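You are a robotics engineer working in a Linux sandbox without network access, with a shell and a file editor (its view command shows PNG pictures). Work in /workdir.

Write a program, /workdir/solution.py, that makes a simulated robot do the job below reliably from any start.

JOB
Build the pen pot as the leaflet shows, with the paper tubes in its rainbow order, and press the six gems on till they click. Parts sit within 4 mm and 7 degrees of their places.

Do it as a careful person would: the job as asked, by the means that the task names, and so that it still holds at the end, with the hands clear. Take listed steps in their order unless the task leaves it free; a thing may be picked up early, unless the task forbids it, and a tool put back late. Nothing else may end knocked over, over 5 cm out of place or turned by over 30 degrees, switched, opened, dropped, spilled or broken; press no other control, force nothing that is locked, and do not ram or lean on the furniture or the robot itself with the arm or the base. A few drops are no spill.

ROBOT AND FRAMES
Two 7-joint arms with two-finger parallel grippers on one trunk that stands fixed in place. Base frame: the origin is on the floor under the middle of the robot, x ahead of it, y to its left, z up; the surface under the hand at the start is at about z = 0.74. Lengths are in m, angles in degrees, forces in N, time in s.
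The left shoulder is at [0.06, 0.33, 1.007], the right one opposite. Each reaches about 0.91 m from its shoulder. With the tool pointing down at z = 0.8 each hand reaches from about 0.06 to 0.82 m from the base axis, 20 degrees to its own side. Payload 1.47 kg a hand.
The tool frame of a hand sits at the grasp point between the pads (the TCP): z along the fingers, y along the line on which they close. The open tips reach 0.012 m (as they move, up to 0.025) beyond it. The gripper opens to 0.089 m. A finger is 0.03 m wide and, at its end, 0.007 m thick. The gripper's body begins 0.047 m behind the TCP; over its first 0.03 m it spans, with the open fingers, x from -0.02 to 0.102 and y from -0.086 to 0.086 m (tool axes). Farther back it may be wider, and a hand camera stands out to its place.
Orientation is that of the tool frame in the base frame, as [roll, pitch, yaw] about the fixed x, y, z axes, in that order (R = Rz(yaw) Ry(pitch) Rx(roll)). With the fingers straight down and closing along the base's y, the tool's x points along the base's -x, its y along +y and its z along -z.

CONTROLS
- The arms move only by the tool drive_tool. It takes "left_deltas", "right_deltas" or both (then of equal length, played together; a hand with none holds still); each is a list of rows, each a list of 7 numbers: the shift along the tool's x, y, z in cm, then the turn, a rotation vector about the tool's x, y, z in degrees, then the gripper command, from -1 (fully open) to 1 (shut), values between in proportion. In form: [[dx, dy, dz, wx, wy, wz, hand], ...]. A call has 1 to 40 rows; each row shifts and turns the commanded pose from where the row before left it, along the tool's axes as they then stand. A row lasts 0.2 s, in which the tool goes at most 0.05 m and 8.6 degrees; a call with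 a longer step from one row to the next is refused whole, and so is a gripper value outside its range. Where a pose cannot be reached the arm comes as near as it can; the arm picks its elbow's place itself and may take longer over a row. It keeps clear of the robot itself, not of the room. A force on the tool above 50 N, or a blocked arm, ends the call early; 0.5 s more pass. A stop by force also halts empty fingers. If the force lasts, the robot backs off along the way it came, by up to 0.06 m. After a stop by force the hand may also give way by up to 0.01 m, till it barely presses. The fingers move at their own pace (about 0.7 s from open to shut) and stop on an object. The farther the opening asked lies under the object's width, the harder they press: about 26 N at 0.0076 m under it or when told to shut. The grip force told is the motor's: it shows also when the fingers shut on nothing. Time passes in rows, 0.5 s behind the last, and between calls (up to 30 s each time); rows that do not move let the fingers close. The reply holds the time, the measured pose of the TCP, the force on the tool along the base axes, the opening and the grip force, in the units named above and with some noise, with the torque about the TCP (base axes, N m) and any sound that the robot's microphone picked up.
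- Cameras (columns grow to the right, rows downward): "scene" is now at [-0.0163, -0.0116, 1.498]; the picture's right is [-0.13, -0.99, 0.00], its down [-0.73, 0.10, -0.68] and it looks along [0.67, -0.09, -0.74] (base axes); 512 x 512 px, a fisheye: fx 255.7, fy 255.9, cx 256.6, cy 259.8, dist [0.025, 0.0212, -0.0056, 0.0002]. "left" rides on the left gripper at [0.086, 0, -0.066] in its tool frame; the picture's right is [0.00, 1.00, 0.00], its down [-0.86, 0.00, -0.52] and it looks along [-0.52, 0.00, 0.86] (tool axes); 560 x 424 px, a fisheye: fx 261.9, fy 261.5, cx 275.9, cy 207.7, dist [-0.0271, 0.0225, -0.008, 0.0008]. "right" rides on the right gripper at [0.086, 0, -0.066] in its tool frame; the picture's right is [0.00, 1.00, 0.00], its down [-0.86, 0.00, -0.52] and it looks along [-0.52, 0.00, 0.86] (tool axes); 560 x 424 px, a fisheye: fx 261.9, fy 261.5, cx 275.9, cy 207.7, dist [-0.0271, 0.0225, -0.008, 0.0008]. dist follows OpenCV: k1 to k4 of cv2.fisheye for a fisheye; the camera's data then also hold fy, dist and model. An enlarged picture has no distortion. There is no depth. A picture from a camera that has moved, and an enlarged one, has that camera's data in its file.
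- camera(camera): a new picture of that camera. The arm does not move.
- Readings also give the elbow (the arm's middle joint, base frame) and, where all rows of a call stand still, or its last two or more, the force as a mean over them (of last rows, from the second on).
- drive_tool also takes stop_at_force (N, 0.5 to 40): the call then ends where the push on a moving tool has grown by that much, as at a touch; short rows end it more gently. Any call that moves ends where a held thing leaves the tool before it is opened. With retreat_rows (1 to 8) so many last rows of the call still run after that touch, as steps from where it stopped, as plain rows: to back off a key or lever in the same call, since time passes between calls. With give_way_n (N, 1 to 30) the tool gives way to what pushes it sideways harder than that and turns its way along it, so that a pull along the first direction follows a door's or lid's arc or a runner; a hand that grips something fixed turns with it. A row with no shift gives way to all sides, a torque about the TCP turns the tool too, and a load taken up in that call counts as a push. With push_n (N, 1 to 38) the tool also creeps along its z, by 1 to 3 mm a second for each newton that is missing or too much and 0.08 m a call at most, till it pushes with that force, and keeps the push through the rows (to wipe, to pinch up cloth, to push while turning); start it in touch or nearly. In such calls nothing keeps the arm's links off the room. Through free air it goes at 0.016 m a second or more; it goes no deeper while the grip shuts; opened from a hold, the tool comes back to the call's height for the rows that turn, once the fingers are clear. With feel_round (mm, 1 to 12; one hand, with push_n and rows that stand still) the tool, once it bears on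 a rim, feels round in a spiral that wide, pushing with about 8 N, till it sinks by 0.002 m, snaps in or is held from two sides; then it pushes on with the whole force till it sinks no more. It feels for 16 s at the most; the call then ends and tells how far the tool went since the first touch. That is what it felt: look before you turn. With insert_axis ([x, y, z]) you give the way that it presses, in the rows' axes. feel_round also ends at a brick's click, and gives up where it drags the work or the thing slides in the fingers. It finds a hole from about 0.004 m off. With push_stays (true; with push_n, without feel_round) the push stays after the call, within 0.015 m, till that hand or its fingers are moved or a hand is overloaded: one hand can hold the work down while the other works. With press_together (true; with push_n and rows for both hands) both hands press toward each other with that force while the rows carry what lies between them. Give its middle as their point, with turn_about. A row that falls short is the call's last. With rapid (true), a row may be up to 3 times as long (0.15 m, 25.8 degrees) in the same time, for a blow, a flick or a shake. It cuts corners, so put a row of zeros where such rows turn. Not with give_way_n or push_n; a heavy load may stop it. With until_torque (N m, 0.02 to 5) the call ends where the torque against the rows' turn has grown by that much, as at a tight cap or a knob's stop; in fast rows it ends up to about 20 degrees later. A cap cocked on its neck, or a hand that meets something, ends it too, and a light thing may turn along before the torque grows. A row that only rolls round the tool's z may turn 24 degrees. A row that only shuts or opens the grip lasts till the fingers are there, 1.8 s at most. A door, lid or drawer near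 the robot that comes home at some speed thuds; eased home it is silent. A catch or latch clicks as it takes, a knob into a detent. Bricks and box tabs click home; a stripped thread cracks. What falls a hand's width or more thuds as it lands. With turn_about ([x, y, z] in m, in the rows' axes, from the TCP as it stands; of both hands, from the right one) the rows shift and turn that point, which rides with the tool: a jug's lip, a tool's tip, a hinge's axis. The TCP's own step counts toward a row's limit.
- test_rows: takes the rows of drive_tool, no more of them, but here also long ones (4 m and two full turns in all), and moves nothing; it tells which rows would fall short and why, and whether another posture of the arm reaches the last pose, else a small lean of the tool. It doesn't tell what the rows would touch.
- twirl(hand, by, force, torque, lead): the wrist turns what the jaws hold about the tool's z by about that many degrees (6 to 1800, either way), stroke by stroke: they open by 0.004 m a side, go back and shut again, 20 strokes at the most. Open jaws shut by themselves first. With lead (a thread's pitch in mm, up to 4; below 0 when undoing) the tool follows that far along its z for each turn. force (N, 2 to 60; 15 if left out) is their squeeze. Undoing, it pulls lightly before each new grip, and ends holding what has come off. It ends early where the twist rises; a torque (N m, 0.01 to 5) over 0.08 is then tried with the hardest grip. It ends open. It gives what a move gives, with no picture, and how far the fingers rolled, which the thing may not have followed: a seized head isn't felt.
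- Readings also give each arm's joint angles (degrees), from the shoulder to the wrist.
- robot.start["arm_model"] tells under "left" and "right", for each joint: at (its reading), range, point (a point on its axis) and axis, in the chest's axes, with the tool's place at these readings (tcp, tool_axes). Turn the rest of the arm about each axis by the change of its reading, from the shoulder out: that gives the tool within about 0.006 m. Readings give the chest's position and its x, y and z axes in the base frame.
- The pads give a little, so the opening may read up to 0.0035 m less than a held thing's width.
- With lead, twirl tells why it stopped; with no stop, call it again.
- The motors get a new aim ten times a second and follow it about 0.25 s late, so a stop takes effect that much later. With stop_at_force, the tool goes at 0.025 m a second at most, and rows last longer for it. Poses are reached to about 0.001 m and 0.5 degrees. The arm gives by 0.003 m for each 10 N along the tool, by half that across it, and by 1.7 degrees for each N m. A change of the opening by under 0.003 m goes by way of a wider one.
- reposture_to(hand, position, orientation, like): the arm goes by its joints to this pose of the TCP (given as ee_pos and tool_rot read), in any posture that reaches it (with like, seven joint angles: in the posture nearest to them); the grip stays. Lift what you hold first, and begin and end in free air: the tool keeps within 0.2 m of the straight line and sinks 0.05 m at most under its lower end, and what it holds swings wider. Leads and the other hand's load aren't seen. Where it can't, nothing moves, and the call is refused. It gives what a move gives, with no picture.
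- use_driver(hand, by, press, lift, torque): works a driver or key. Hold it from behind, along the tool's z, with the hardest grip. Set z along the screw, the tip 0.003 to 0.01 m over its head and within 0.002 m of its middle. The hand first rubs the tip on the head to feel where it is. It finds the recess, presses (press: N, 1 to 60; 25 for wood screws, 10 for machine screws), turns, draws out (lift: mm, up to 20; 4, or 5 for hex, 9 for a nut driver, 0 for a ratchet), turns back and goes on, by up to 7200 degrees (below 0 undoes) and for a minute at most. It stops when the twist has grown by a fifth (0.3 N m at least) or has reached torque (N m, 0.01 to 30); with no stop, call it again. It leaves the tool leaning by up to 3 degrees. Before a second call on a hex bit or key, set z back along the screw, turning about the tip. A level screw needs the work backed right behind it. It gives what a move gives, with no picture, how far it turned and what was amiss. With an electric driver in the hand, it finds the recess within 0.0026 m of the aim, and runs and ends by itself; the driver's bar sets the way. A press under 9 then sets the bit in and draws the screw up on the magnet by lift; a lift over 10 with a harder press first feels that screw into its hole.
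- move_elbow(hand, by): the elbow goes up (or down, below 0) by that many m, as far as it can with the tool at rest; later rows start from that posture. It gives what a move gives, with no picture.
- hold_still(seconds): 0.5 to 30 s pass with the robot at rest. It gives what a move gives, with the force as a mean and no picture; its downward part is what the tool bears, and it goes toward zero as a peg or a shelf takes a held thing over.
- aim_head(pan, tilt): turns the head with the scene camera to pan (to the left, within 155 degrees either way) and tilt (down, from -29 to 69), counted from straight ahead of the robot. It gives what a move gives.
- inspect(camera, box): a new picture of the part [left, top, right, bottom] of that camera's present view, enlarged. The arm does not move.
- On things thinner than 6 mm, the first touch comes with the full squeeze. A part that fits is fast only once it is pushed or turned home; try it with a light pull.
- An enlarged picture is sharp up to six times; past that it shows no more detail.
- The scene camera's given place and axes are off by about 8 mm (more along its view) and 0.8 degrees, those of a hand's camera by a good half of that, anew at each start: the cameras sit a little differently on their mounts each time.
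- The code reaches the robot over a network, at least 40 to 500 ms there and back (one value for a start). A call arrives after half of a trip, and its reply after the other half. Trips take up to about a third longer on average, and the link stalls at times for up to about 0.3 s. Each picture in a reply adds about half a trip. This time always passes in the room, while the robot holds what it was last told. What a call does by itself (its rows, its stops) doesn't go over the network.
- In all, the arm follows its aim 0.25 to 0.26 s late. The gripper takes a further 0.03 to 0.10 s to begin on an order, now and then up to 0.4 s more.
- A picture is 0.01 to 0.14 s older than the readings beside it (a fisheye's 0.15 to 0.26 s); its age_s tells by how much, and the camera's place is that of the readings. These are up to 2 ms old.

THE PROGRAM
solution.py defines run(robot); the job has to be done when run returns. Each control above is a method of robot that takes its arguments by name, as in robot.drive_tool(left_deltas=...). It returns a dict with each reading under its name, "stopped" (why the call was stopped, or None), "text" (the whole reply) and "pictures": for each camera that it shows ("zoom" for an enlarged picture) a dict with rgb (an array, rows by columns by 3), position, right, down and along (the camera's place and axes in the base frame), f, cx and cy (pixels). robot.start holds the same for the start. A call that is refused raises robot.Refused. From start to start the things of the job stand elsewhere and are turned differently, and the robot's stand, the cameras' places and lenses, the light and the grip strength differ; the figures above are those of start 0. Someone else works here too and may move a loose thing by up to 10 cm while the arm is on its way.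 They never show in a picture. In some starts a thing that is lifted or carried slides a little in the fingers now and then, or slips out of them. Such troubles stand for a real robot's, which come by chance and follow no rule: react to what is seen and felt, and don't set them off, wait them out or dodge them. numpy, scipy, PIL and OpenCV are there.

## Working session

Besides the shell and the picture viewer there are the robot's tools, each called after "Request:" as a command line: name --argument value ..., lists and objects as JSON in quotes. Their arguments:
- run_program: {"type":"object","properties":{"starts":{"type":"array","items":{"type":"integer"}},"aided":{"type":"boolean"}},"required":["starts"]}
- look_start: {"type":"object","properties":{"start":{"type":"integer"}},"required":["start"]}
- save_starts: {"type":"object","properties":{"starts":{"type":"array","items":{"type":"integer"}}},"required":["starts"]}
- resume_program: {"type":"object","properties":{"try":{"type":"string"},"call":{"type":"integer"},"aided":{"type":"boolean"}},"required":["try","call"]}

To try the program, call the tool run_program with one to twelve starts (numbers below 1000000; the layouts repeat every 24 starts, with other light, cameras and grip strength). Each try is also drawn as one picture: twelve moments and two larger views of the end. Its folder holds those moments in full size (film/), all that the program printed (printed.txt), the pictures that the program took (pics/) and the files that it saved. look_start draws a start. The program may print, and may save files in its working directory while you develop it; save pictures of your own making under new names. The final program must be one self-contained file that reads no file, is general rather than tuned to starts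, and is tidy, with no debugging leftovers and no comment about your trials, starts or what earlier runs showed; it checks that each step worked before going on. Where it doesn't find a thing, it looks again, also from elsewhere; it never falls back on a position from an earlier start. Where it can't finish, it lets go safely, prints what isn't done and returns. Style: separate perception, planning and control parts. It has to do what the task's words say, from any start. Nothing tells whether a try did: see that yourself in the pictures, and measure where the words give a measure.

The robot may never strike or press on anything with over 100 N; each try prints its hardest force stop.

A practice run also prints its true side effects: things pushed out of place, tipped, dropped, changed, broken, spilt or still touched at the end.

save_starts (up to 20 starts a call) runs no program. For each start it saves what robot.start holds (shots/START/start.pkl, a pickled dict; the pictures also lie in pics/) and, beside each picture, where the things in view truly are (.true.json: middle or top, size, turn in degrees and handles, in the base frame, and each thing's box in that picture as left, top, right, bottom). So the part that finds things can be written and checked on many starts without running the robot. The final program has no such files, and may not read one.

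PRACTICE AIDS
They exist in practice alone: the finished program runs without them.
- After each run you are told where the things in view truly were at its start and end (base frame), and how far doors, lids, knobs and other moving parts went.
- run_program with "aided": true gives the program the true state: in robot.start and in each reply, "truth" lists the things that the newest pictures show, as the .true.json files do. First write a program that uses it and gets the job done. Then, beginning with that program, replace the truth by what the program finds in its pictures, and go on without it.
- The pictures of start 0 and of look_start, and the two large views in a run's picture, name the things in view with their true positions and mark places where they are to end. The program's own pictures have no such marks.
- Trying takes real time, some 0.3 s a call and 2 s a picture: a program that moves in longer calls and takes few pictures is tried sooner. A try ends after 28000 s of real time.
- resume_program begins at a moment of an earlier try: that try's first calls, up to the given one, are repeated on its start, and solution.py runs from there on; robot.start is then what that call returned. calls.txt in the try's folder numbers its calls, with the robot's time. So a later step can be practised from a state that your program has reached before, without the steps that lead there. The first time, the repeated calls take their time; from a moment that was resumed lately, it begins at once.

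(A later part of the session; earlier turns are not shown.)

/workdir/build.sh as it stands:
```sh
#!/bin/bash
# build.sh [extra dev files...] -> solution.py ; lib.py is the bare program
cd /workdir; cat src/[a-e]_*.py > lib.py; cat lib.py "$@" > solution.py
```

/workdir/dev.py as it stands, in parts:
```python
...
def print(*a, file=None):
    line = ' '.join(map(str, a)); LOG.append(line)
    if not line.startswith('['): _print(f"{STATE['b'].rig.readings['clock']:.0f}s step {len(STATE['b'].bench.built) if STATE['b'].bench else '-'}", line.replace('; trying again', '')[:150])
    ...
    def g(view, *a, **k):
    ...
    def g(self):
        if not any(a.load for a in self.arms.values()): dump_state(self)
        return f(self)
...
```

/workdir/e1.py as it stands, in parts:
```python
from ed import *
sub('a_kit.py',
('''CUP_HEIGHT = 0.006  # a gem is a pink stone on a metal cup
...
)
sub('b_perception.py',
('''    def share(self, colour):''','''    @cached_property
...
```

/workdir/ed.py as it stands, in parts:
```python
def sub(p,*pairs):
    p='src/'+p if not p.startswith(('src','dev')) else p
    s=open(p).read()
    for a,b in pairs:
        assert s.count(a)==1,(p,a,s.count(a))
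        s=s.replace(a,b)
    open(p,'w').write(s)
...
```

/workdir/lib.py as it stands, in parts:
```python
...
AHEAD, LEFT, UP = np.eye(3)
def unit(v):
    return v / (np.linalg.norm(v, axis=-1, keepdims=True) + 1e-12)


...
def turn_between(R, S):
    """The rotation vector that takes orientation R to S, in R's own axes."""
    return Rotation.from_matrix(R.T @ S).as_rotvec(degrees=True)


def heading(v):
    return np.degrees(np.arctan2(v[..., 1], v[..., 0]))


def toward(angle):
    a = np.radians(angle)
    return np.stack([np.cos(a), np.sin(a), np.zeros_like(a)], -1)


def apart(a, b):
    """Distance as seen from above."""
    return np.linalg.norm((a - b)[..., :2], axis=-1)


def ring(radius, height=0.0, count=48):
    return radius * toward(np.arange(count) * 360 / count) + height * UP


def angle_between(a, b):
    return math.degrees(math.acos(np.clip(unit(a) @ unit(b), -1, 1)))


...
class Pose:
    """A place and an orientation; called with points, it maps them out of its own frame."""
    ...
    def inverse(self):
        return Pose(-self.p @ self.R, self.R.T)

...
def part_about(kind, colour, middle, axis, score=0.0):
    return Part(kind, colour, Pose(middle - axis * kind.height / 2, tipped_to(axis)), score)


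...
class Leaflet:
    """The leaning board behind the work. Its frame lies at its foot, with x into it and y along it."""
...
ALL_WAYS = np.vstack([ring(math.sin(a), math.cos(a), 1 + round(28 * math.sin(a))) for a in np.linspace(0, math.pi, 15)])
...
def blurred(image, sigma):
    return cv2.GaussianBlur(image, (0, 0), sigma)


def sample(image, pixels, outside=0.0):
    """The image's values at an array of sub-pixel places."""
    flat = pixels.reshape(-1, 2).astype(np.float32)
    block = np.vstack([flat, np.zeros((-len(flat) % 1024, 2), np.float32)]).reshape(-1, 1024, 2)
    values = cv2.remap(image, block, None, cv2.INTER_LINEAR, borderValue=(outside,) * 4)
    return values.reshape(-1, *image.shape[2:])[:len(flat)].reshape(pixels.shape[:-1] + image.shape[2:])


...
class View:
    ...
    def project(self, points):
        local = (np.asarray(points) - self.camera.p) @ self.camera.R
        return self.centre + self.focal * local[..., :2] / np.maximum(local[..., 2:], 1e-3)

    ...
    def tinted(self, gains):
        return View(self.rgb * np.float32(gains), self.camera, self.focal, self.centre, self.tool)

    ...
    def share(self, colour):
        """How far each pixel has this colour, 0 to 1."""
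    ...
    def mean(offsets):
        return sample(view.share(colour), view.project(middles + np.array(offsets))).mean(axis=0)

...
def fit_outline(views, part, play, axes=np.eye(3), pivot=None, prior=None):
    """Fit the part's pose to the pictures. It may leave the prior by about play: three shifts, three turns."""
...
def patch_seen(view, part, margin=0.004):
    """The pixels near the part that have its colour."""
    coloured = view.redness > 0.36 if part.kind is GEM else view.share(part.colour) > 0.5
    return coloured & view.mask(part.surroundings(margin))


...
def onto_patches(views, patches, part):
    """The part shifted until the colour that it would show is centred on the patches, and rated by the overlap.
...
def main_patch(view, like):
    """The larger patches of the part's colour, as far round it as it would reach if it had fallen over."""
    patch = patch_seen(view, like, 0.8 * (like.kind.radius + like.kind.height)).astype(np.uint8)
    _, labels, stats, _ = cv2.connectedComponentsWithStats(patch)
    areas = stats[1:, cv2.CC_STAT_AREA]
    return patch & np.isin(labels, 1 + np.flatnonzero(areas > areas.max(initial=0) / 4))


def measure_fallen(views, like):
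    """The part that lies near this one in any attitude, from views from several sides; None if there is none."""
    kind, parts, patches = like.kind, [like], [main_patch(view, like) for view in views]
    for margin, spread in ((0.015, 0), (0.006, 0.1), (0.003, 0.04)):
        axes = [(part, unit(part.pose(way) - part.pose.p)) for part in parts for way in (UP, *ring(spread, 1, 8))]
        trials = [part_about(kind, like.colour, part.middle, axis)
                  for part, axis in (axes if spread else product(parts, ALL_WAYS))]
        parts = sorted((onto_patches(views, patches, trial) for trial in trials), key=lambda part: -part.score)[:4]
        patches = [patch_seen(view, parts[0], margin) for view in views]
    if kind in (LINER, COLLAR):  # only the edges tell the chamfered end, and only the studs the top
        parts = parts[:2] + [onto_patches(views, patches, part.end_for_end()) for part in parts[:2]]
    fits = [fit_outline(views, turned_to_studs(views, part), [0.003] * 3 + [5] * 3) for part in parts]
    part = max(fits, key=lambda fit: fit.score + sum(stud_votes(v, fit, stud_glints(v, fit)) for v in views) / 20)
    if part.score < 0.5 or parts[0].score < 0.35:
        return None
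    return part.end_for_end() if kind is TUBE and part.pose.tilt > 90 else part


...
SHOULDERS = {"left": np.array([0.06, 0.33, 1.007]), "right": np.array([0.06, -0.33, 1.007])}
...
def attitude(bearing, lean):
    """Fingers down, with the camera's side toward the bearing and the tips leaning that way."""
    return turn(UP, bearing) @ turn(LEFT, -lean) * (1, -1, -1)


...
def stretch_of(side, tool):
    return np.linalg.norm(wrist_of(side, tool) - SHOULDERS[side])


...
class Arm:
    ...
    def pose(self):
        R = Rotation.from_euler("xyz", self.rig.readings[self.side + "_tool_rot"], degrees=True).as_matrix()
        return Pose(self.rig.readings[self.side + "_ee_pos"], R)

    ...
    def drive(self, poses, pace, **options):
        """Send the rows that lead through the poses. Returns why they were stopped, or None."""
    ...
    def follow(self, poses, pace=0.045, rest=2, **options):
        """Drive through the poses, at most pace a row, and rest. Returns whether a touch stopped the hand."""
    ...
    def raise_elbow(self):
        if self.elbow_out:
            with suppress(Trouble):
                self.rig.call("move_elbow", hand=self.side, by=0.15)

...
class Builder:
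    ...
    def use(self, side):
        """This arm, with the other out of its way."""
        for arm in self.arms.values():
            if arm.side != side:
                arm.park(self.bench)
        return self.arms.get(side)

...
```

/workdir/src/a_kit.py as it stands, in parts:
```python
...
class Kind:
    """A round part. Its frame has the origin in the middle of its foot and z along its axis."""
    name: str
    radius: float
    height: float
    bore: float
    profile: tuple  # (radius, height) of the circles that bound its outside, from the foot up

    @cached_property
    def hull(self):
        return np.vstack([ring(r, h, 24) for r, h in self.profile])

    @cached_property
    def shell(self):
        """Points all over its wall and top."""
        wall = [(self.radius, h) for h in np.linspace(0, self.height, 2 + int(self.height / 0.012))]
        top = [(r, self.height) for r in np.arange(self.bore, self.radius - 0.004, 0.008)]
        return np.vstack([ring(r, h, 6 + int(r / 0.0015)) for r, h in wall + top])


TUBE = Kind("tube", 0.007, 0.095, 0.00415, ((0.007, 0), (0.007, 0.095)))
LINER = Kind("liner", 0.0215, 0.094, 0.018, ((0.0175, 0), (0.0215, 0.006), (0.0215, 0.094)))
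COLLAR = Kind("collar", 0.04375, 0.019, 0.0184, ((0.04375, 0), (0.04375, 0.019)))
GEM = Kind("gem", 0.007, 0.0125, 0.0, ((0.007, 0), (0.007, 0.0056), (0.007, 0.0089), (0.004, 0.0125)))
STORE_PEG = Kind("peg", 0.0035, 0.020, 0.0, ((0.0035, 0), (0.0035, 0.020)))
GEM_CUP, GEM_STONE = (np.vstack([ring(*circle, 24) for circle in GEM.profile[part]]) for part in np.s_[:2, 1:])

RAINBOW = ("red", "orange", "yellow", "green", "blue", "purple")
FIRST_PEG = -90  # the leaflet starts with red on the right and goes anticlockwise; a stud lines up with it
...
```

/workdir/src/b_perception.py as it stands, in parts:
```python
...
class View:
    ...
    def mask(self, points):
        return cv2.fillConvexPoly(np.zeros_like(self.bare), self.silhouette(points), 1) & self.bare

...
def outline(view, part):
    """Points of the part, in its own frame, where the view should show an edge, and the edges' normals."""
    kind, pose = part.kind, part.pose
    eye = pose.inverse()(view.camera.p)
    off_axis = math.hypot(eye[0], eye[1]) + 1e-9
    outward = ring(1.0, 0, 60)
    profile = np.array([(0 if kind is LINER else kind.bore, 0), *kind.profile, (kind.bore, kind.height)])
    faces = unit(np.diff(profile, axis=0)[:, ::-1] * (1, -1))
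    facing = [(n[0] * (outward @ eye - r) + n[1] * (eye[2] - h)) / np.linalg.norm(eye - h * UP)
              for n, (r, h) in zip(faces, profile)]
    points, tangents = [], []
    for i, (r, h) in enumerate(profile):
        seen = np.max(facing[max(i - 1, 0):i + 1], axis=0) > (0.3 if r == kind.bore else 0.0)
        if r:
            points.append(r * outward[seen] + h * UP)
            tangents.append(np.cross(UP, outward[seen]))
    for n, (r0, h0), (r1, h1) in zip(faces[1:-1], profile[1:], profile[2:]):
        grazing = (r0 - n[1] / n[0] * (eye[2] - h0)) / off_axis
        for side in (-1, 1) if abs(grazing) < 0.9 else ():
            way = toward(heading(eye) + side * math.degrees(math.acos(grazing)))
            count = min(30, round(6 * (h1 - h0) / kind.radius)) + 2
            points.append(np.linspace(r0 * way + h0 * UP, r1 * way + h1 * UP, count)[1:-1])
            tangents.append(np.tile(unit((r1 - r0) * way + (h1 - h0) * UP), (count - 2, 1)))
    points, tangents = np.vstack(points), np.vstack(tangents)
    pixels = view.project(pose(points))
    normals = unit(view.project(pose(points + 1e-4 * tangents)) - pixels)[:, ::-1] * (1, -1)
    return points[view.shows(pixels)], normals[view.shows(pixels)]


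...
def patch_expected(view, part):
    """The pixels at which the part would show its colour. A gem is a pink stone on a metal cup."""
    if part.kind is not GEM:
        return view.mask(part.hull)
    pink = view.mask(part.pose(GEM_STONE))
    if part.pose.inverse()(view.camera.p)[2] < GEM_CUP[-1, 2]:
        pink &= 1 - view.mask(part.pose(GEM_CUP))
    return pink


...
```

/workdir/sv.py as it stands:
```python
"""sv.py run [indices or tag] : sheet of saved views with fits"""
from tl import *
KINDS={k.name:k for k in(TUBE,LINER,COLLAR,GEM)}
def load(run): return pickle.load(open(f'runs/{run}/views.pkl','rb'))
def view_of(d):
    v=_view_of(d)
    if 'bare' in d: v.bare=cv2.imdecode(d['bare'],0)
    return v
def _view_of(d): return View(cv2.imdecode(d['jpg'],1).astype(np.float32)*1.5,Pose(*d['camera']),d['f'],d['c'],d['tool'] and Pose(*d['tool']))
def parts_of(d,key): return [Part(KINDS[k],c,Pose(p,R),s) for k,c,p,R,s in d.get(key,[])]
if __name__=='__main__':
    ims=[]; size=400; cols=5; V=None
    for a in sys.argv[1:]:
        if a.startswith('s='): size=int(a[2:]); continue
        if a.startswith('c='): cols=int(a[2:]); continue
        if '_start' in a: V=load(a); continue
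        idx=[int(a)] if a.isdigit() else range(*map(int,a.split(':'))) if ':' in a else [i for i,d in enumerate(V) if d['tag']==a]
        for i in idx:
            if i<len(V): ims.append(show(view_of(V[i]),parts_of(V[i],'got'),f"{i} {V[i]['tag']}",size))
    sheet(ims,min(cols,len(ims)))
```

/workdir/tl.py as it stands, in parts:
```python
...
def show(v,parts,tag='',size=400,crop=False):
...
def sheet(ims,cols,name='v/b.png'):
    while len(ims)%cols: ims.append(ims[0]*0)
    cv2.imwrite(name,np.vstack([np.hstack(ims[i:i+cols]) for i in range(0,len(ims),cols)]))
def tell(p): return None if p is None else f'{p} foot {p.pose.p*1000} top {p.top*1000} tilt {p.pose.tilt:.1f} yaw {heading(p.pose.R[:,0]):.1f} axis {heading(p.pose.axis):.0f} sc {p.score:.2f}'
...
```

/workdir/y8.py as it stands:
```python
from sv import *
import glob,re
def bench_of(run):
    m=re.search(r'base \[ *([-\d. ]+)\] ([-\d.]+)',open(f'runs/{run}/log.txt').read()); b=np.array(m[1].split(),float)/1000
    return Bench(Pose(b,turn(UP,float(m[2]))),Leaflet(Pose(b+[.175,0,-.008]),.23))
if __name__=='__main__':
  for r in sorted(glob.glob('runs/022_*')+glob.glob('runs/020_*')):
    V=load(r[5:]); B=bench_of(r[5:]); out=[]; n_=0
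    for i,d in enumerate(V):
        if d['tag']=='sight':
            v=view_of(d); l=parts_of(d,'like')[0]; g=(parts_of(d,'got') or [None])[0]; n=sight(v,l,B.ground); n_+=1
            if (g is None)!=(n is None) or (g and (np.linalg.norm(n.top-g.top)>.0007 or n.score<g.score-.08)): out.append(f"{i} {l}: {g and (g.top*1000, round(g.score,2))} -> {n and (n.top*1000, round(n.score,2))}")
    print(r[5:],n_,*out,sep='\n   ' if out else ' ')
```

```bash
cd /workdir; cp -r src src_025; cp lib.py lib_old.py; cat > probe_tw.py <<'E'

def run(robot):
    np.set_printoptions(precision=0, suppress=True, linewidth=200)
    b = Builder(robot); b.use(None)
    for side, s in (("right", 1), ("left", -1)):
        arm = b.use(side)
        for x, y in ((0.69, 0.2), (0.69, 0.0), (0.5, 0.1), (0.5, -0.1), (0.72, 0.3), (0.38, 0.2)):
            p = np.array([x, -s * y, 0.93]); hd = heading(p - SHOULDERS[side])
            arm.follow([Pose(p, attitude(hd + s * 20, 0))]); arm.raise_elbow()
            for tw in (90, 140): arm.drive([Pose(p, attitude(hd + s * tw, 0))] * 3, .04)
            out = []
            for tw, lean in ((160, 0), (160, -20), (160, 15), (175, 0), (175, -20), (190, 0), (205, 0), (140, 0)):
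                t = Pose(p, attitude(hd + s * tw, lean)); st = arm.drive([t] * 3, .04)
                q = robot_q = b.rig.readings[side + '_joint angles']; el = np.array(b.rig.readings[side + '_elbow'])
                out.append(f"{tw}/{lean}: q7 {q[6]:.0f} e{np.linalg.norm(turn_between(t.R, arm.pose.R)):.0f},{np.linalg.norm(t.p - arm.pose.p)*1000:.0f} el{(el - SHOULDERS[side]) @ toward(hd - s * 90) * 1000:.0f}" + (' STOP' if st else ''))
                if arm.astray: arm.aim = arm.pose
            print(side[0], x, y, f'str {stretch_of(side, arm.pose):.2f}', ' | '.join(out))
            for tw in (80, 20): arm.drive([Pose(p, attitude(hd + s * tw, 0))] * 2, .04)
E
./build.sh probe_tw.py
```

```text
(no output)
```

Request:
run_program --starts '[0]'

```text
start 0: the program crashed; ended at 61 s after 31 calls; force stops 0; side effects: none; picture: runs/026_start0/film.png
truly, at the start (base frame, m): paper tube middle [0.69, 0.1, 0.795], turned -90.0 degrees; paper tube middle [0.69, -0.245, 0.795], turned -90.0 degrees; paper tube middle [0.76, 0.035, 0.795], turned -90.0 degrees; paper tube middle [0.76, -0.31, 0.795], turned -90.0 degrees; paper tube middle [0.76, 0.165, 0.795], turned -90.0 degrees; paper tube middle [0.69, -0.375, 0.795], turned -90.0 degrees; paper tube middle [0.76, -0.245, 0.795], turned -90.0 degrees; paper tube middle [0.76, 0.1, 0.795], turned -90.0 degrees; paper tube middle [0.69, -0.31, 0.795], turned -90.0 degrees; paper tube middle [0.69, 0.035, 0.795], turned -90.0 degrees; paper tube middle [0.76, -0.375, 0.795], turned -90.0 degrees; paper tube middle [0.69, 0.165, 0.795], turned -90.0 degrees; card liner middle [0.676, 0.254, 0.795], turned -178.0 degrees; stud collar middle [0.793, 0.245, 0.76], turned -180.0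 degrees; press-on gem middle [0.649, -0.369, 0.754], turned -109.0 degrees; press-on gem middle [0.568, -0.419, 0.754], turned -146.0 degrees
truly, at the end (base frame, m): paper tube middle [0.69, 0.1, 0.795], turned -90.0 degrees; paper tube middle [0.69, -0.245, 0.795], turned -90.0 degrees; paper tube middle [0.76, 0.035, 0.795], turned -90.0 degrees; paper tube middle [0.76, -0.31, 0.795], turned -90.0 degrees; paper tube middle [0.76, 0.165, 0.795], turned -90.0 degrees; paper tube middle [0.69, -0.375, 0.795], turned -90.0 degrees; paper tube middle [0.76, -0.245, 0.795], turned -90.0 degrees; paper tube middle [0.76, 0.1, 0.795], turned -90.0 degrees; paper tube middle [0.69, -0.31, 0.795], turned -90.0 degrees; paper tube middle [0.69, 0.035, 0.795], turned -90.0 degrees; paper tube middle [0.76, -0.375, 0.795], turned -90.0 degrees; paper tube middle [0.69, 0.165, 0.795], turned -90.0 degrees; card liner middle [0.676, 0.254, 0.795], turned -178.0 degrees; stud collar middle [0.793, 0.245, 0.76], turned -180.0 degrees; press-on gem middle [0.649, -0.369, 0.754], turned -109.0 degrees; press-on gem middle [0.568, -0.419, 0.754], turned -146.0 degrees
r 0.69 0.2 str 0.59 160/0: q7 -143 e0,1 el83 | 160/-20: q7 -131 e0,1 el87 | 160/15: q7 -153 e1,2 el18 | 175/0: q7 -156 e1,1 el95 | 175/-20: q7 -146 e1,2 el114 | 190/0: q7 -170 e1,2 el92 | 205/0: q7 -175 e1,1 el141 | 140/0: q7 -111 e1,1 el135
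r 0.69 0.0 str 0.65 160/0: q7 -86 e70,4 el5 | 160/-20: q7 -141 e0,0 el47 | 160/15: q7 -155 e17,1 el-5 | 175/0: q7 -163 e8,2 el5 | 175/-20: q7 -148 e0,1 el108 | 190/0: q7 -175 e3,0 el26 | 205/0: q7 -175 e15,3 el36 | 140/0: q7 -148 e18,3 el1
Traceback (most recent call last):
  File "solution.py", line 2108, in run
    arm.follow([Pose(p, attitude(hd + s * 20, 0))]); arm.raise_elbow()
    ~~~~~~~~~~^^^^^^^^^^^^^^^^^^^^^^^^^^^^^^^^^^^^^
  File "solution.py", line 1627, in follow
    raise Trouble(f"the {self.side} arm did not get through: {stopped or 'it fell short'}")
<run_path>.Trouble: the right arm did not get through: it fell short
```

```bash
cd /workdir; python - <<'E'
s=open('probe_tw.py').read()
s=s.replace("((0.69, 0.2), (0.69, 0.0), (0.5, 0.1), (0.5, -0.1), (0.72, 0.3), (0.38, 0.2))","((0.66, 0.04), (0.72, 0.25), (0.55, 0.1), (0.5, -0.1), (0.4, 0.2), (0.6, 0.4))").replace("0.93]","0.91]")
s=s.replace("arm.follow([Pose(p, attitude(hd + s * 20, 0))]);","arm.drive([Pose(p, attitude(hd + s * 20, 0))] * 3, .04);")
open('probe_tw.py','w').write(s)
E
./build.sh probe_tw.py
```

```text
(no output)
```

Request:
run_program --starts '[0]'

```text
start 0: the program ran to its end; ended at 334 s after 169 calls; force stops 0; side effects: none; picture: runs/027_start0/film.png
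truly, at the start (base frame, m): paper tube middle [0.69, 0.1, 0.795], turned -90.0 degrees; paper tube middle [0.69, -0.245, 0.795], turned -90.0 degrees; paper tube middle [0.76, 0.035, 0.795], turned -90.0 degrees; paper tube middle [0.76, -0.31, 0.795], turned -90.0 degrees; paper tube middle [0.76, 0.165, 0.795], turned -90.0 degrees; paper tube middle [0.69, -0.375, 0.795], turned -90.0 degrees; paper tube middle [0.76, -0.245, 0.795], turned -90.0 degrees; paper tube middle [0.76, 0.1, 0.795], turned -90.0 degrees; paper tube middle [0.69, -0.31, 0.795], turned -90.0 degrees; paper tube middle [0.69, 0.035, 0.795], turned -90.0 degrees; paper tube middle [0.76, -0.375, 0.795], turned -90.0 degrees; paper tube middle [0.69, 0.165, 0.795], turned -90.0 degrees; card liner middle [0.676, 0.254, 0.795], turned -178.0 degrees; stud collar middle [0.793, 0.245, 0.76], turned -180.0 degrees; press-on gem middle [0.649, -0.369, 0.754], turned -109.0 degrees; press-on gem middle [0.568, -0.419, 0.754], turned -146.0 degrees
truly, at the end (base frame, m): paper tube middle [0.69, 0.1, 0.795], turned -90.0 degrees; paper tube middle [0.69, -0.245, 0.795], turned -90.0 degrees; paper tube middle [0.76, 0.035, 0.795], turned -90.0 degrees; paper tube middle [0.76, -0.31, 0.795], turned -90.0 degrees; paper tube middle [0.76, 0.165, 0.795], turned -90.0 degrees; paper tube middle [0.69, -0.375, 0.795], turned -90.0 degrees; paper tube middle [0.76, -0.245, 0.795], turned -90.0 degrees; paper tube middle [0.76, 0.1, 0.795], turned -90.0 degrees; paper tube middle [0.69, -0.31, 0.795], turned -90.0 degrees; paper tube middle [0.69, 0.035, 0.795], turned -90.0 degrees; paper tube middle [0.76, -0.375, 0.795], turned -90.0 degrees; paper tube middle [0.69, 0.165, 0.795], turned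 -90.0 degrees; card liner middle [0.676, 0.254, 0.795], turned -178.0 degrees; stud collar middle [0.793, 0.245, 0.76], turned -180.0 degrees; press-on gem middle [0.649, -0.369, 0.754], turned -109.0 degrees; press-on gem middle [0.568, -0.419, 0.754], turned -146.0 degrees
74 e0,1 el77 | 205/0: q7 -176 e2,1 el114 | 140/0: q7 -110 e3,1 el116
r 0.55 0.1 str 0.49 160/0: q7 -120 e2,10 el196 | 160/-20: q7 -110 e0,0 el224 | 160/15: q7 -129 e0,0 el176 | 175/0: q7 -137 e0,1 el205 | 175/-20: q7 -127 e0,0 el237 | 190/0: q7 -152 e0,1 el207 | 205/0: q7 -166 e0,1 el207 | 140/0: q7 -104 e0,1 el193
r 0.5 -0.1 str 0.56 160/0: q7 -150 e0,1 el52 | 160/-20: q7 -139 e0,0 el35 | 160/15: q7 -153 e0,0 el50 | 175/0: q7 -164 e0,1 el56 | 175/-20: q7 -158 e0,0 el46 | 190/0: q7 -175 e0,1 el73 | 205/0: q7 -176 e0,1 el151 | 140/0: q7 -114 e0,1 el136
r 0.4 0.2 str 0.33 160/0: q7 -168 e0,0 el-41 | 160/-20: q7 -165 e0,0 el-63 | 160/15: q7 -166 e0,0 el-9 | 175/0: q7 -175 e0,0 el-3 | 175/-20: q7 -169 e0,1 el5 | 190/0: q7 -175 e0,1 el78 | 205/0: q7 -175 e0,0 el160 | 140/0: q7 -118 e0,1 el116
r 0.6 0.4 str 0.49 160/0: q7 -167 e0,1 el-35 | 160/-20: q7 -153 e0,1 el-21 | 160/15: q7 -171 e0,1 el-30 | 175/0: q7 -175 e0,1 el-3 | 175/-20: q7 -171 e0,1 el-5 | 190/0: q7 -175 e0,1 el78 | 205/0: q7 -175 e0,0 el164 | 140/0: q7 -116 e0,1 el122
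l 0.66 0.04 str 0.61 160/0: q7 -143 e0,1 el74 | 160/-20: q7 -129 e0,1 el97 | 160/15: q7 -153 e6,1 el5 | 175/0: q7 -159 e0,1 el75 | 175/-20: q7 -147 e0,2 el105 | 190/0: q7 -173 e0,1 el79 | 205/0: q7 -176 e3,1 el112 | 140/0: q7 -110 e3,1 el110
l 0.72 0.25 str 0.61 160/0: q7 -143 e3,12 el65 | 160/-20: q7 -134 e0,1 el69 | 160/15: q7 -154 e6,0 el21 | 175/0: q7 -160 e0,0 el68 | 175/-20: q7 -151 e0,0 el88 | 190/0: q7 -175 e0,1 el72 | 205/0: q7 -175 e3,1 el116 | 140/0: q7 -113 e0,0 el120
l 0.55 0.1 str 0.49 160/0: q7 -125 e0,1 el189 | 160/-20: q7 -112 e0,1 el198 | 160/15: q7 -132 e0,0 el164 | 175/0: q7 -140 e0,1 el192 | 175/-20: q7 -128 e0,1 el218 | 190/0: q7 -154 e0,1 el193 | 205/0: q7 -168 e0,1 el198 | 140/0: q7 -107 e0,1 el177
l 0.5 -0.1 str 0.56 160/0: q7 -142 e0,1 el95 | 160/-20: q7 -130 e0,2 el87 | 160/15: q7 -147 e0,2 el70 | 175/0: q7 -156 e0,1 el96 | 175/-20: q7 -148 e0,1 el101 | 190/0: q7 -170 e0,2 el103 | 205/0: q7 -175 e0,2 el152 | 140/0: q7 -114 e1,1 el132
l 0.4 0.2 str 0.32 160/0: q7 -169 e0,1 el-46 | 160/-20: q7 -165 e0,1 el-62 | 160/15: q7 -167 e0,1 el-7 | 175/0: q7 -176 e0,1 el2 | 175/-20: q7 -169 e0,1 el12 | 190/0: q7 -176 e0,1 el79 | 205/0: q7 -176 e0,2 el163 | 140/0: q7 -118 e0,1 el120
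l 0.6 0.4 str 0.49 160/0: q7 -166 e1,1 el-34 | 160/-20: q7 -152 e0,2 el-22 | 160/15: q7 -171 e0,2 el-31 | 175/0: q7 -175 e0,1 el-1 | 175/-20: q7 -172 e0,2 el1 | 190/0: q7 -175 e0,1 el76 | 205/0: q7 -175 e0,1 el160 | 140/0: q7 -117 e0,1 el127
```

```bash
cd /workdir; ./build.sh; cat > w1.py <<'E'
from y8 import *
import lib
V=load('025_start32'); ims=[]
for i in range(len(V)-2):
  if V[i]['tag']=='measure_fallen' and V[i+2]['n']==V[i]['n'] and apart(parts_of(V[i],'like')[0].middle,np.array([.7,-.19,0]))<.015:
    views=[view_of(d) for d in V[i:i+3]]; like=parts_of(V[i],'like')[0]
    kind, parts, patches = like.kind, [like], [main_patch(view, like) for view in views]; P0=patches
    for margin, spread in ((0.015, 0), (0.006, 0.1), (0.003, 0.04)):
        axes = [(part, unit(part.pose(way) - part.pose.p)) for part in parts for way in (UP, *ring(spread, 1, 8))]
        trials = [part_about(kind, like.colour, part.middle, axis) for part, axis in (axes if spread else product(parts, ALL_WAYS))]
        parts = sorted((onto_patches(views, patches, trial) for trial in trials), key=lambda part: -part.score)[:4]
        patches = [patch_seen(view, parts[0], margin) for view in views]
        print(i,[ (round(p.pose.tilt),round(p.score,2),p.middle*1000) for p in parts[:2]])
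    fits = [fit_outline(views, part, [0.003] * 3 + [5] * 3) for part in parts]; print([tell(f) for f in fits[:2]])
    if len(ims)<6:
      for v,p in zip(views,P0):
        w=v.tinted(1); w.rgb[p>0]*=np.float32([.4,.4,1.5]); ims.append(show(w,[fits[0]],i,400))
sheet(ims,3)
E
python w1.py
```

```text
141 [(77, np.float64(0.21), array([ 698.9, -195.5,  741.6])), (77, np.float64(0.21), array([ 699.1, -195.8,  741. ]))]
141 [(72, np.float64(0.22), array([ 699.2, -195.6,  741.2])), (74, np.float64(0.21), array([ 699.1, -195.5,  741.4]))]
141 [(72, np.float64(0.22), array([ 699.2, -195.5,  741.2])), (74, np.float64(0.21), array([ 699.1, -195.5,  741.4]))]
['gem foot [ 696.9 -201.   738.3] top [ 702.8 -190.7  742.3] tilt 71.4 yaw -19.7 axis 60 sc 0.42', 'gem foot [ 696.5 -200.9  738.5] top [ 702.8 -190.8  742.2] tilt 72.7 yaw -20.7 axis 58 sc 0.41']
187 [(77, np.float64(0.21), array([ 698.7, -195.5,  741.6])), (77, np.float64(0.2), array([ 698.9, -195.9,  741. ]))]
187 [(74, np.float64(0.21), array([ 698.9, -195.5,  741.4])), (72, np.float64(0.21), array([ 699. , -195.6,  741.2]))]
187 [(73, np.float64(0.21), array([ 699. , -195.6,  741.3])), (74, np.float64(0.21), array([ 698.9, -195.5,  741.5]))]
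['gem foot [ 696.9 -201.   738. ] top [ 702.7 -190.6  742. ] tilt 71.3 yaw -18.6 axis 61 sc 0.40', 'gem foot [ 696.8 -200.9  738. ] top [ 702.7 -190.6  742.1] tilt 70.8 yaw -18.0 axis 60 sc 0.43']
```

View /workdir/v/b.png

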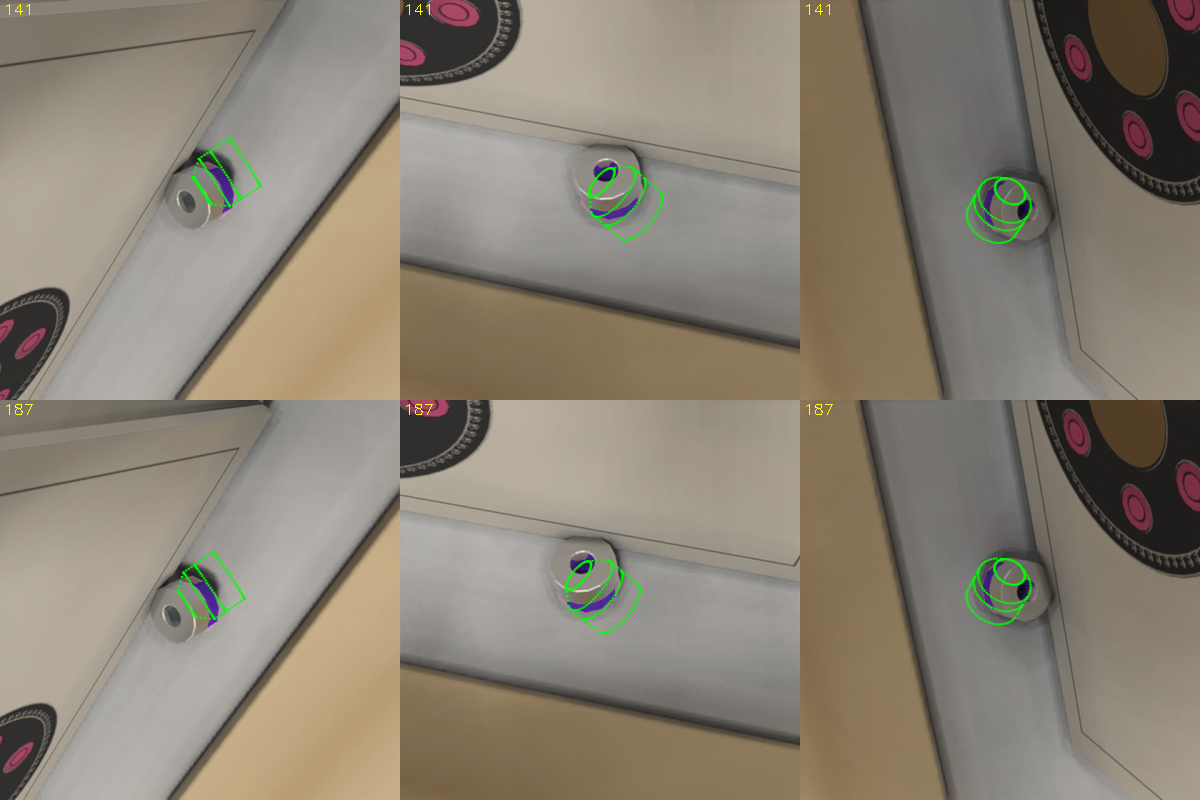

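```bash
cd /workdir; python - <<'E'
from ed import *
sub('a_kit.py',
('''    bore: float
    profile''','''    bore: float
    socket: float  # the radius of the hole in its foot
    profile'''),
('''Kind("tube", 0.007, 0.095, 0.00415, (''','''Kind("tube", 0.007, 0.095, 0.00415, 0.00415, ('''),
('''0.094, 0.018, ((''','''0.094, 0.018, 0.0, (('''),
('''0.019, 0.0184, ((''','''0.019, 0.0184, 0.0184, (('''),
('''0.0125, 0.0, ((''','''0.0125, 0.0, 0.0025, (('''),
('''0.020, 0.0, ((''','''0.020, 0.0, 0.0, (('''),
('''for part in np.s_[:2, 1:])
''','''for part in np.s_[:2, 1:])
GEM_SOCKET = np.array([ring(GEM.socket, depth, 12) for depth in (0, 0.004)])
'''))
sub('b_perception.py',
('''[(0 if kind is LINER else kind.bore, 0), *kind''','''[(kind.socket, 0), *kind'''),
('''(0.3 if r == kind.bore else 0.0)''','''(0.3 if r in (kind.bore, kind.socket) else 0.0)'''),
('''A gem is a pink stone on a metal cup."""''','''A gem is a pink stone on a metal cup with a hole."""'''),
('''        pink &= 1 - view.mask(part.pose(GEM_CUP))
''','''        mouth, bottom = map(view.mask, part.pose(GEM_SOCKET))
        pink = pink & (1 - view.mask(part.pose(GEM_CUP))) | mouth & bottom
'''))
E
./build.sh; python w1.py
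```

```text
141 [(141, np.float64(0.36), array([ 704. , -192.6,  747.9])), (141, np.float64(0.32), array([ 703.2, -191.5,  747.5]))]
141 [(147, np.float64(0.54), array([ 703.6, -192.4,  748.4])), (143, np.float64(0.49), array([ 703.7, -192. ,  747.9]))]
141 [(147, np.float64(0.55), array([ 703.6, -192.4,  748.4])), (147, np.float64(0.54), array([ 703.4, -192.3,  748.4]))]
['gem foot [ 706.5 -191.   751.9] top [ 700.  -194.   741.7] tilt 144.7 yaw -126.4 axis -155 sc 0.90', 'gem foot [ 706.5 -191.   751.9] top [ 700.  -194.1  741.7] tilt 144.8 yaw -118.6 axis -155 sc 0.90']
187 [(141, np.float64(0.36), array([ 704. , -192.7,  748. ])), (141, np.float64(0.32), array([ 703.1, -191.5,  747.4]))]
187 [(147, np.float64(0.55), array([ 703.4, -192.4,  748.3])), (143, np.float64(0.5), array([ 703.5, -192.1,  747.9]))]
187 [(146, np.float64(0.56), array([ 703.3, -192.2,  748.1])), (145, np.float64(0.55), array([ 703.4, -192.3,  748.2]))]
['gem foot [ 706.4 -191.   751.7] top [ 699.8 -194.1  741.5] tilt 144.5 yaw -118.0 axis -155 sc 0.92', 'gem foot [ 706.4 -191.   751.7] top [ 699.8 -194.1  741.6] tilt 144.4 yaw -120.1 axis -155 sc 0.92']
```

```bash
cd /workdir; cat > w2.py <<'E'
from y8 import *
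def foot_edge(view, leaflet, z=0.0):
    ways = np.arange(-0.015, 0.02, 0.0005)
    grid = leaflet.foot(ways[:, None, None] * AHEAD + np.linspace(-0.9, 0.9, 100)[:, None] * leaflet.half_width * LEFT + z * UP)
    cream = sample(view.share("cream"), view.project(grid), np.nan)
    steps = np.array([cream[i:i + 5].mean(axis=0) - cream[i - 5:i].mean(axis=0) for i in range(5, len(ways) - 5)])
    good = np.nan_to_num(steps).max(axis=0) > 0.6
    return grid[np.nan_to_num(steps).argmax(axis=0) + 5, np.arange(100)][good]
for run in sys.argv[1:]:
  V=load(run); S=pickle.load(open(f'runs/{run}/states.pkl','rb')); d=S[min(S)]; L=Leaflet(Pose(*d['leaf'][:2]),d['leaf'][2]); print(run)
  for i,e in enumerate(V[:150]):
    if e['tag'] in ('notice','measure_fallen'):
        v=view_of(e); v.bare=v.bare*0+1; P=L.foot.inverse()(foot_edge(v,L))*1000
        if len(P)>8:
            k=np.polyfit(P[:,1],P[:,0],1); r=P[:,0]-np.polyval(k,P[:,1]); c=L.foot.inverse()(v.camera.p)*1000
            print(i,'hand' if v.tool else 'head',len(P),f'y {P[:,1].min():.0f}..{P[:,1].max():.0f} x at mid {np.median(P[:,0]):.1f} slope {np.degrees(k[0]):.1f} mad {np.median(abs(r)):.2f} max {abs(r).max():.1f} cam {c[0]:.0f} {c[2]:.0f}')
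E
python w2.py 025_start32 | head -50; python w2.py 025_start10 025_start9 | awk 'NR%3==1' | head -30
```

```text
025_start32
0 head 90 y -203..203 x at mid 16.0 slope -2.0 mad 5.77 max 22.4 cam -728 751
11 head 100 y -203..203 x at mid 2.0 slope -0.1 mad 0.63 max 7.3 cam -742 751
12 hand 80 y -203..125 x at mid -3.5 slope 1.0 mad 0.13 max 2.7 cam -41 233
16 hand 31 y -129..-6 x at mid -2.0 slope 0.9 mad 0.12 max 0.4 cam -111 236
20 hand 30 y -195..-72 x at mid -3.0 slope 1.9 mad 0.80 max 7.8 cam -113 236
24 hand 63 y -203..55 x at mid -3.5 slope 1.0 mad 0.17 max 2.8 cam -41 237
28 hand 45 y -203..-10 x at mid -4.5 slope 1.0 mad 0.13 max 1.1 cam -45 237
33 hand 14 y -203..-141 x at mid -4.7 slope -0.0 mad 0.36 max 2.6 cam -115 235
37 head 98 y -203..203 x at mid 2.0 slope 0.2 mad 0.19 max 4.4 cam -742 751
42 head 100 y -203..203 x at mid 2.0 slope 0.1 mad 0.28 max 5.8 cam -742 751
44 hand 37 y 55..203 x at mid 2.5 slope 1.0 mad 0.14 max 0.4 cam -175 253
51 hand 26 y -203..-92 x at mid 4.8 slope 1.0 mad 0.56 max 9.6 cam -273 136
62 hand 22 y 117..203 x at mid -0.5 slope 1.0 mad 0.12 max 0.2 cam -11 247
65 head 99 y -203..203 x at mid 2.0 slope 0.2 mad 0.20 max 6.0 cam -742 751
66 hand 15 y 145..203 x at mid 0.0 slope 1.1 mad 0.11 max 0.2 cam -12 246
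70 hand 38 y 51..203 x at mid -1.0 slope 1.1 mad 0.13 max 0.3 cam -10 246
74 hand 9 y 170..203 x at mid 1.5 slope 1.0 mad 0.11 max 0.2 cam -96 246
82 hand 89 y -158..203 x at mid -2.5 slope 1.1 mad 0.12 max 1.6 cam -38 254
83 hand 83 y -133..203 x at mid -0.5 slope 1.0 mad 0.13 max 0.4 cam -100 224
84 hand 99 y -203..203 x at mid -2.5 slope 1.1 mad 0.16 max 4.1 cam -50 260
85 hand 86 y -154..203 x at mid -3.0 slope 1.1 mad 0.42 max 19.1 cam 15 203
102 head 100 y -203..203 x at mid 2.0 slope 0.1 mad 0.34 max 5.7 cam -742 751
103 hand 56 y -203..31 x at mid -4.0 slope 1.0 mad 0.14 max 3.1 cam -67 241
105 head 100 y -203..203 x at mid 2.0 slope 0.1 mad 0.32 max 5.7 cam -742 751
108 head 99 y -203..203 x at mid 2.0 slope 0.1 mad 0.29 max 13.6 cam -742 751
114 hand 56 y -203..31 x at mid -4.0 slope 1.0 mad 0.13 max 2.7 cam -66 256
124 hand 16 y -55..6 x at mid -2.0 slope 0.8 mad 0.14 max 0.5 cam -121 266
129 hand 84 y -170..170 x at mid -3.5 slope 1.0 mad 0.16 max 1.2 cam 2 267
130 hand 27 y -51..55 x at mid -5.0 slope 0.9 mad 0.13 max 0.7 cam 46 233
131 hand 21 y -39..43 x at mid -4.0 slope 0.9 mad 0.11 max 0.3 cam -1 227
132 hand 27 y -68..39 x at mid -3.5 slope 1.1 mad 0.13 max 0.2 cam -39 213
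133 head 100 y -203..203 x at mid 2.0 slope 0.3 mad 0.70 max 5.7 cam -742 751
134 hand 52 y -203..6 x at mid -5.5 slope 0.8 mad 0.17 max 1.5 cam 12 267
135 hand 31 y -166..-43 x at mid -6.5 slope 0.6 mad 0.29 max 1.7 cam 41 234
136 hand 21 y -154..-72 x at mid -7.0 slope 0.6 mad 0.22 max 2.3 cam 28 227
137 hand 29 y -174..-59 x at mid -5.5 slope -0.2 mad 0.66 max 2.2 cam 4 235
138 head 100 y -203..203 x at mid 2.0 slope 0.3 mad 0.71 max 5.8 cam -742 751
139 hand 52 y -203..6 x at mid -5.5 slope 0.9 mad 0.19 max 1.5 cam 12 268
141 hand 32 y -203..-76 x at mid -7.0 slope 2.3 mad 1.12 max 15.4 cam 33 236
142 hand 23 y -199..-109 x at mid -7.0 slope 0.9 mad 0.40 max 2.8 cam 9 248
143 hand 20 y -203..-109 x at mid -6.3 slope 0.7 mad 0.58 max 3.2 cam 8 234
144 head 99 y -203..203 x at mid 2.0 slope 0.4 mad 0.68 max 5.7 cam -742 751
145 hand 84 y -170..170 x at mid -3.5 slope 1.0 mad 0.16 max 2.2 cam 4 268
146 hand 27 y -51..55 x at mid -5.0 slope 0.9 mad 0.15 max 0.8 cam 46 235
147 hand 20 y -39..39 x at mid -3.5 slope 1.1 mad 0.13 max 0.2 cam -2 229
148 hand 27 y -68..39 x at mid -3.0 slope 1.2 mad 0.12 max 0.8 cam -38 215
149 head 100 y -203..203 x at mid 2.0 slope 0.3 mad 0.68 max 5.8 cam -742 751
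025_start10
12 hand 39 y -206..-48 x at mid -4.0 slope 0.3 mad 0.14 max 0.5 cam -64 240
41 hand 42 y 35..206 x at mid -4.5 slope 0.1 mad 0.19 max 0.5 cam -32 261
49 hand 69 y -77..206 x at mid -4.5 slope 0.2 mad 0.13 max 0.4 cam -36 251
61 hand 10 y 168..206 x at mid -4.0 slope 1.0 mad 0.10 max 0.2 cam -94 253
88 head 100 y -206..206 x at mid 4.0 slope 0.0 mad 0.21 max 0.6 cam -721 751
025_start9
20 hand 22 y 112..195 x at mid 0.5 slope -0.2 mad 0.07 max 0.4 cam -93 239
33 hand 37 y -195..-53 x at mid 0.0 slope -0.3 mad 0.09 max 0.3 cam -72 256
51 hand 42 y -41..120 x at mid 1.5 slope -0.3 mad 0.12 max 0.8 cam -137 237
57 hand 100 y -195..195 x at mid 0.5 slope -0.1 mad 0.12 max 0.5 cam -59 213
61 hand 56 y -195..22 x at mid 0.0 slope -0.1 mad 0.09 max 0.4 cam -70 259
75 hand 84 y -195..179 x at mid 4.0 slope -0.2 mad 0.25 max 10.6 cam -184 201
79 head 64 y -195..195 x at mid 4.5 slope 0.2 mad 0.17 max 0.6 cam -899 751
89 hand 78 y -195..156 x at mid 3.5 slope -0.3 mad 0.16 max 0.7 cam -186 203
93 head 50 y -195..175 x at mid 4.0 slope 0.2 mad 0.21 max 0.7 cam -899 751
96 hand 100 y -195..195 x at mid 0.5 slope -0.2 mad 0.13 max 0.5 cam -66 216
100 head 48 y -195..183 x at mid 4.5 slope 0.2 mad 0.21 max 0.7 cam -899 751
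107 hand 80 y -132..179 x at mid 0.0 slope -0.2 mad 0.14 max 0.5 cam -66 244
111 hand 100 y -195..195 x at mid 1.5 slope -0.0 mad 0.17 max 0.5 cam -125 202
115 hand 81 y -195..175 x at mid 4.0 slope 0.1 mad 0.43 max 12.0 cam -185 204
119 head 49 y -195..183 x at mid 4.0 slope 0.2 mad 0.19 max 0.7 cam -899 751
122 hand 100 y -195..195 x at mid 1.0 slope -0.1 mad 0.14 max 0.4 cam -68 214
126 head 42 y -191..183 x at mid 4.0 slope 0.2 mad 0.15 max 0.6 cam -899 751
133 hand 80 y -132..179 x at mid 0.0 slope -0.2 mad 0.11 max 0.4 cam -63 246
137 hand 100 y -195..195 x at mid 1.5 slope 0.1 mad 0.13 max 0.5 cam -127 202
142 hand 84 y -195..183 x at mid 4.0 slope -0.1 mad 0.31 max 13.5 cam -185 204
146 head 49 y -195..179 x at mid 4.5 slope 0.2 mad 0.15 max 0.7 cam -899 751
149 hand 100 y -195..195 x at mid 0.0 slope -0.1 mad 0.12 max 0.4 cam -57 216
```

```bash
cd /workdir; cat > w3.py <<'E'
from y8 import *
from scipy.optimize import minimize
for run in sys.argv[1:]:
  V=load(run); S=pickle.load(open(f'runs/{run}/states.pkl','rb')); d=S[min(S)]; L=Leaflet(Pose(*d['leaf'][:2]),d['leaf'][2])
  vs=[view_of(e) for e in V[:110] if e['tag']=='notice' and e['tool']]
  yy,zz=np.meshgrid(np.arange(-.2,.2,.001),np.arange(.012,.12,.001))
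  def warp(v,x0,sl): 
    im=sample(blurred(v.rgb[...,1],2),v.project(L.foot(np.stack([x0+zz*math.tan(math.radians(sl)),yy,zz],-1))),np.nan); return im-blurred(im,4)
  vs=sorted(vs,key=lambda v:-np.isfinite(warp(v,-.005,26)).sum())[:10]
  def f(x):
    W=[warp(v,x[0]/1000,x[1]) for v in vs]; return -np.nanmean([np.nanmean(np.clip(a,-15,15)*np.clip(b,-15,15)) for a,b in combinations(W,2)])
  G=[(f((a,b)),a,b) for a in np.arange(-14,3,2) for b in np.arange(20,33,1.5)]; r=minimize(f,min(G)[1:],method='Nelder-Mead',options=dict(xatol=.1,fatol=.01))
  print(run,r.x,r.fun,np.median([g[0] for g in G]))
E
python w3.py 025_start32 025_start10 025_start9 025_start31 2>&1 | grep -v Warn | grep -v nanmean
```

```text
025_start32 [-12.2  40.2] -96.74273681640625 -28.054642
025_start10 [-12.2  38.6] -83.8797378540039 -14.3324585
025_start9 [-15.3  27.4] -75.54795837402344 -49.252872
025_start31 [-7.2 23.6] -91.49089813232422 -30.84987
```

```bash
cd /workdir; cat > w3.py <<'E'
from y8 import *
sift=cv2.SIFT_create(1500); bf=cv2.BFMatcher()
for run in sys.argv[1:]:
  V=load(run); S=pickle.load(open(f'runs/{run}/states.pkl','rb')); d=S[min(S)]; L=Leaflet(Pose(*d['leaf'][:2]),d['leaf'][2])
  vs=[view_of(e) for e in V[:140] if e['tag']=='notice' and e['tool']]
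  yy,zz=np.meshgrid(np.arange(-.2,.2,.0005),np.arange(.012,.14,.0005)); G=L.foot(np.stack([-.005+zz*L.SLOPE,yy,zz],-1))
  F=[]
  for v in vs:
    im=sample(v.rgb[...,1],v.project(G),0); 
    if (im>0).mean()<.05: continue
    k,de=sift.detectAndCompute(im.clip(0,255).astype(np.uint8),cv2.erode((im>0).astype(np.uint8),np.ones((15,15))))
    if len(k)>10: F.append((v,np.array([sample(G.astype(np.float32),np.array([[p.pt]]))[0,0] for p in k]),de))
  P=[]
  for (a,pa,da),(b,pb,db) in combinations(F[:14],2):
    for m,n in bf.knnMatch(da,db,2):
        if m.distance<.7*n.distance and np.linalg.norm(pa[m.queryIdx]-pb[m.trainIdx])<.02:
            u,w=unit(pa[m.queryIdx]-a.camera.p),unit(pb[m.trainIdx]-b.camera.p)
            if angle_between(u,w)>15:
                s=np.linalg.lstsq(np.column_stack([u,-w]),b.camera.p-a.camera.p,rcond=None)[0]; x,y=a.camera.p+s[0]*u,b.camera.p+s[1]*w
                if np.linalg.norm(x-y)<.001: P.append((x+y)/2)
  P=L.foot.inverse()(np.array(P))*1000; A=np.column_stack([np.ones(len(P)),P[:,1],P[:,2]]); w=np.ones(len(P))
  for _ in range(20): k=np.linalg.lstsq(A*w[:,None],P[:,0]*w,rcond=None)[0]; r=P[:,0]-A@k; w=1/np.sqrt(1+r**2)
  print(run,len(P),f'x0 {k[0]:.1f} yaw {np.degrees(k[1]):.1f} slope {np.degrees(np.arctan(k[2])):.1f} mad {np.median(abs(r)):.2f} z',np.percentile(P[:,2],[5,50,95]))
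E
python w3.py 025_start32 025_start10 025_start9 025_start31 2>&1
```

```text
025_start32 261 x0 -7.0 yaw 1.0 slope 29.7 mad 0.34 z [13.8 79.2 84.9]
025_start10 32 x0 -13.6 yaw 2.5 slope 30.2 mad 0.45 z [23.4 42.5 70.3]
025_start9 161 x0 -5.1 yaw 0.1 slope 29.4 mad 0.54 z [13.1 29.2 57.3]
025_start31 5 x0 36.1 yaw 14.4 slope -13.6 mad 0.15 z [-1.7 17.8 26.7]
```

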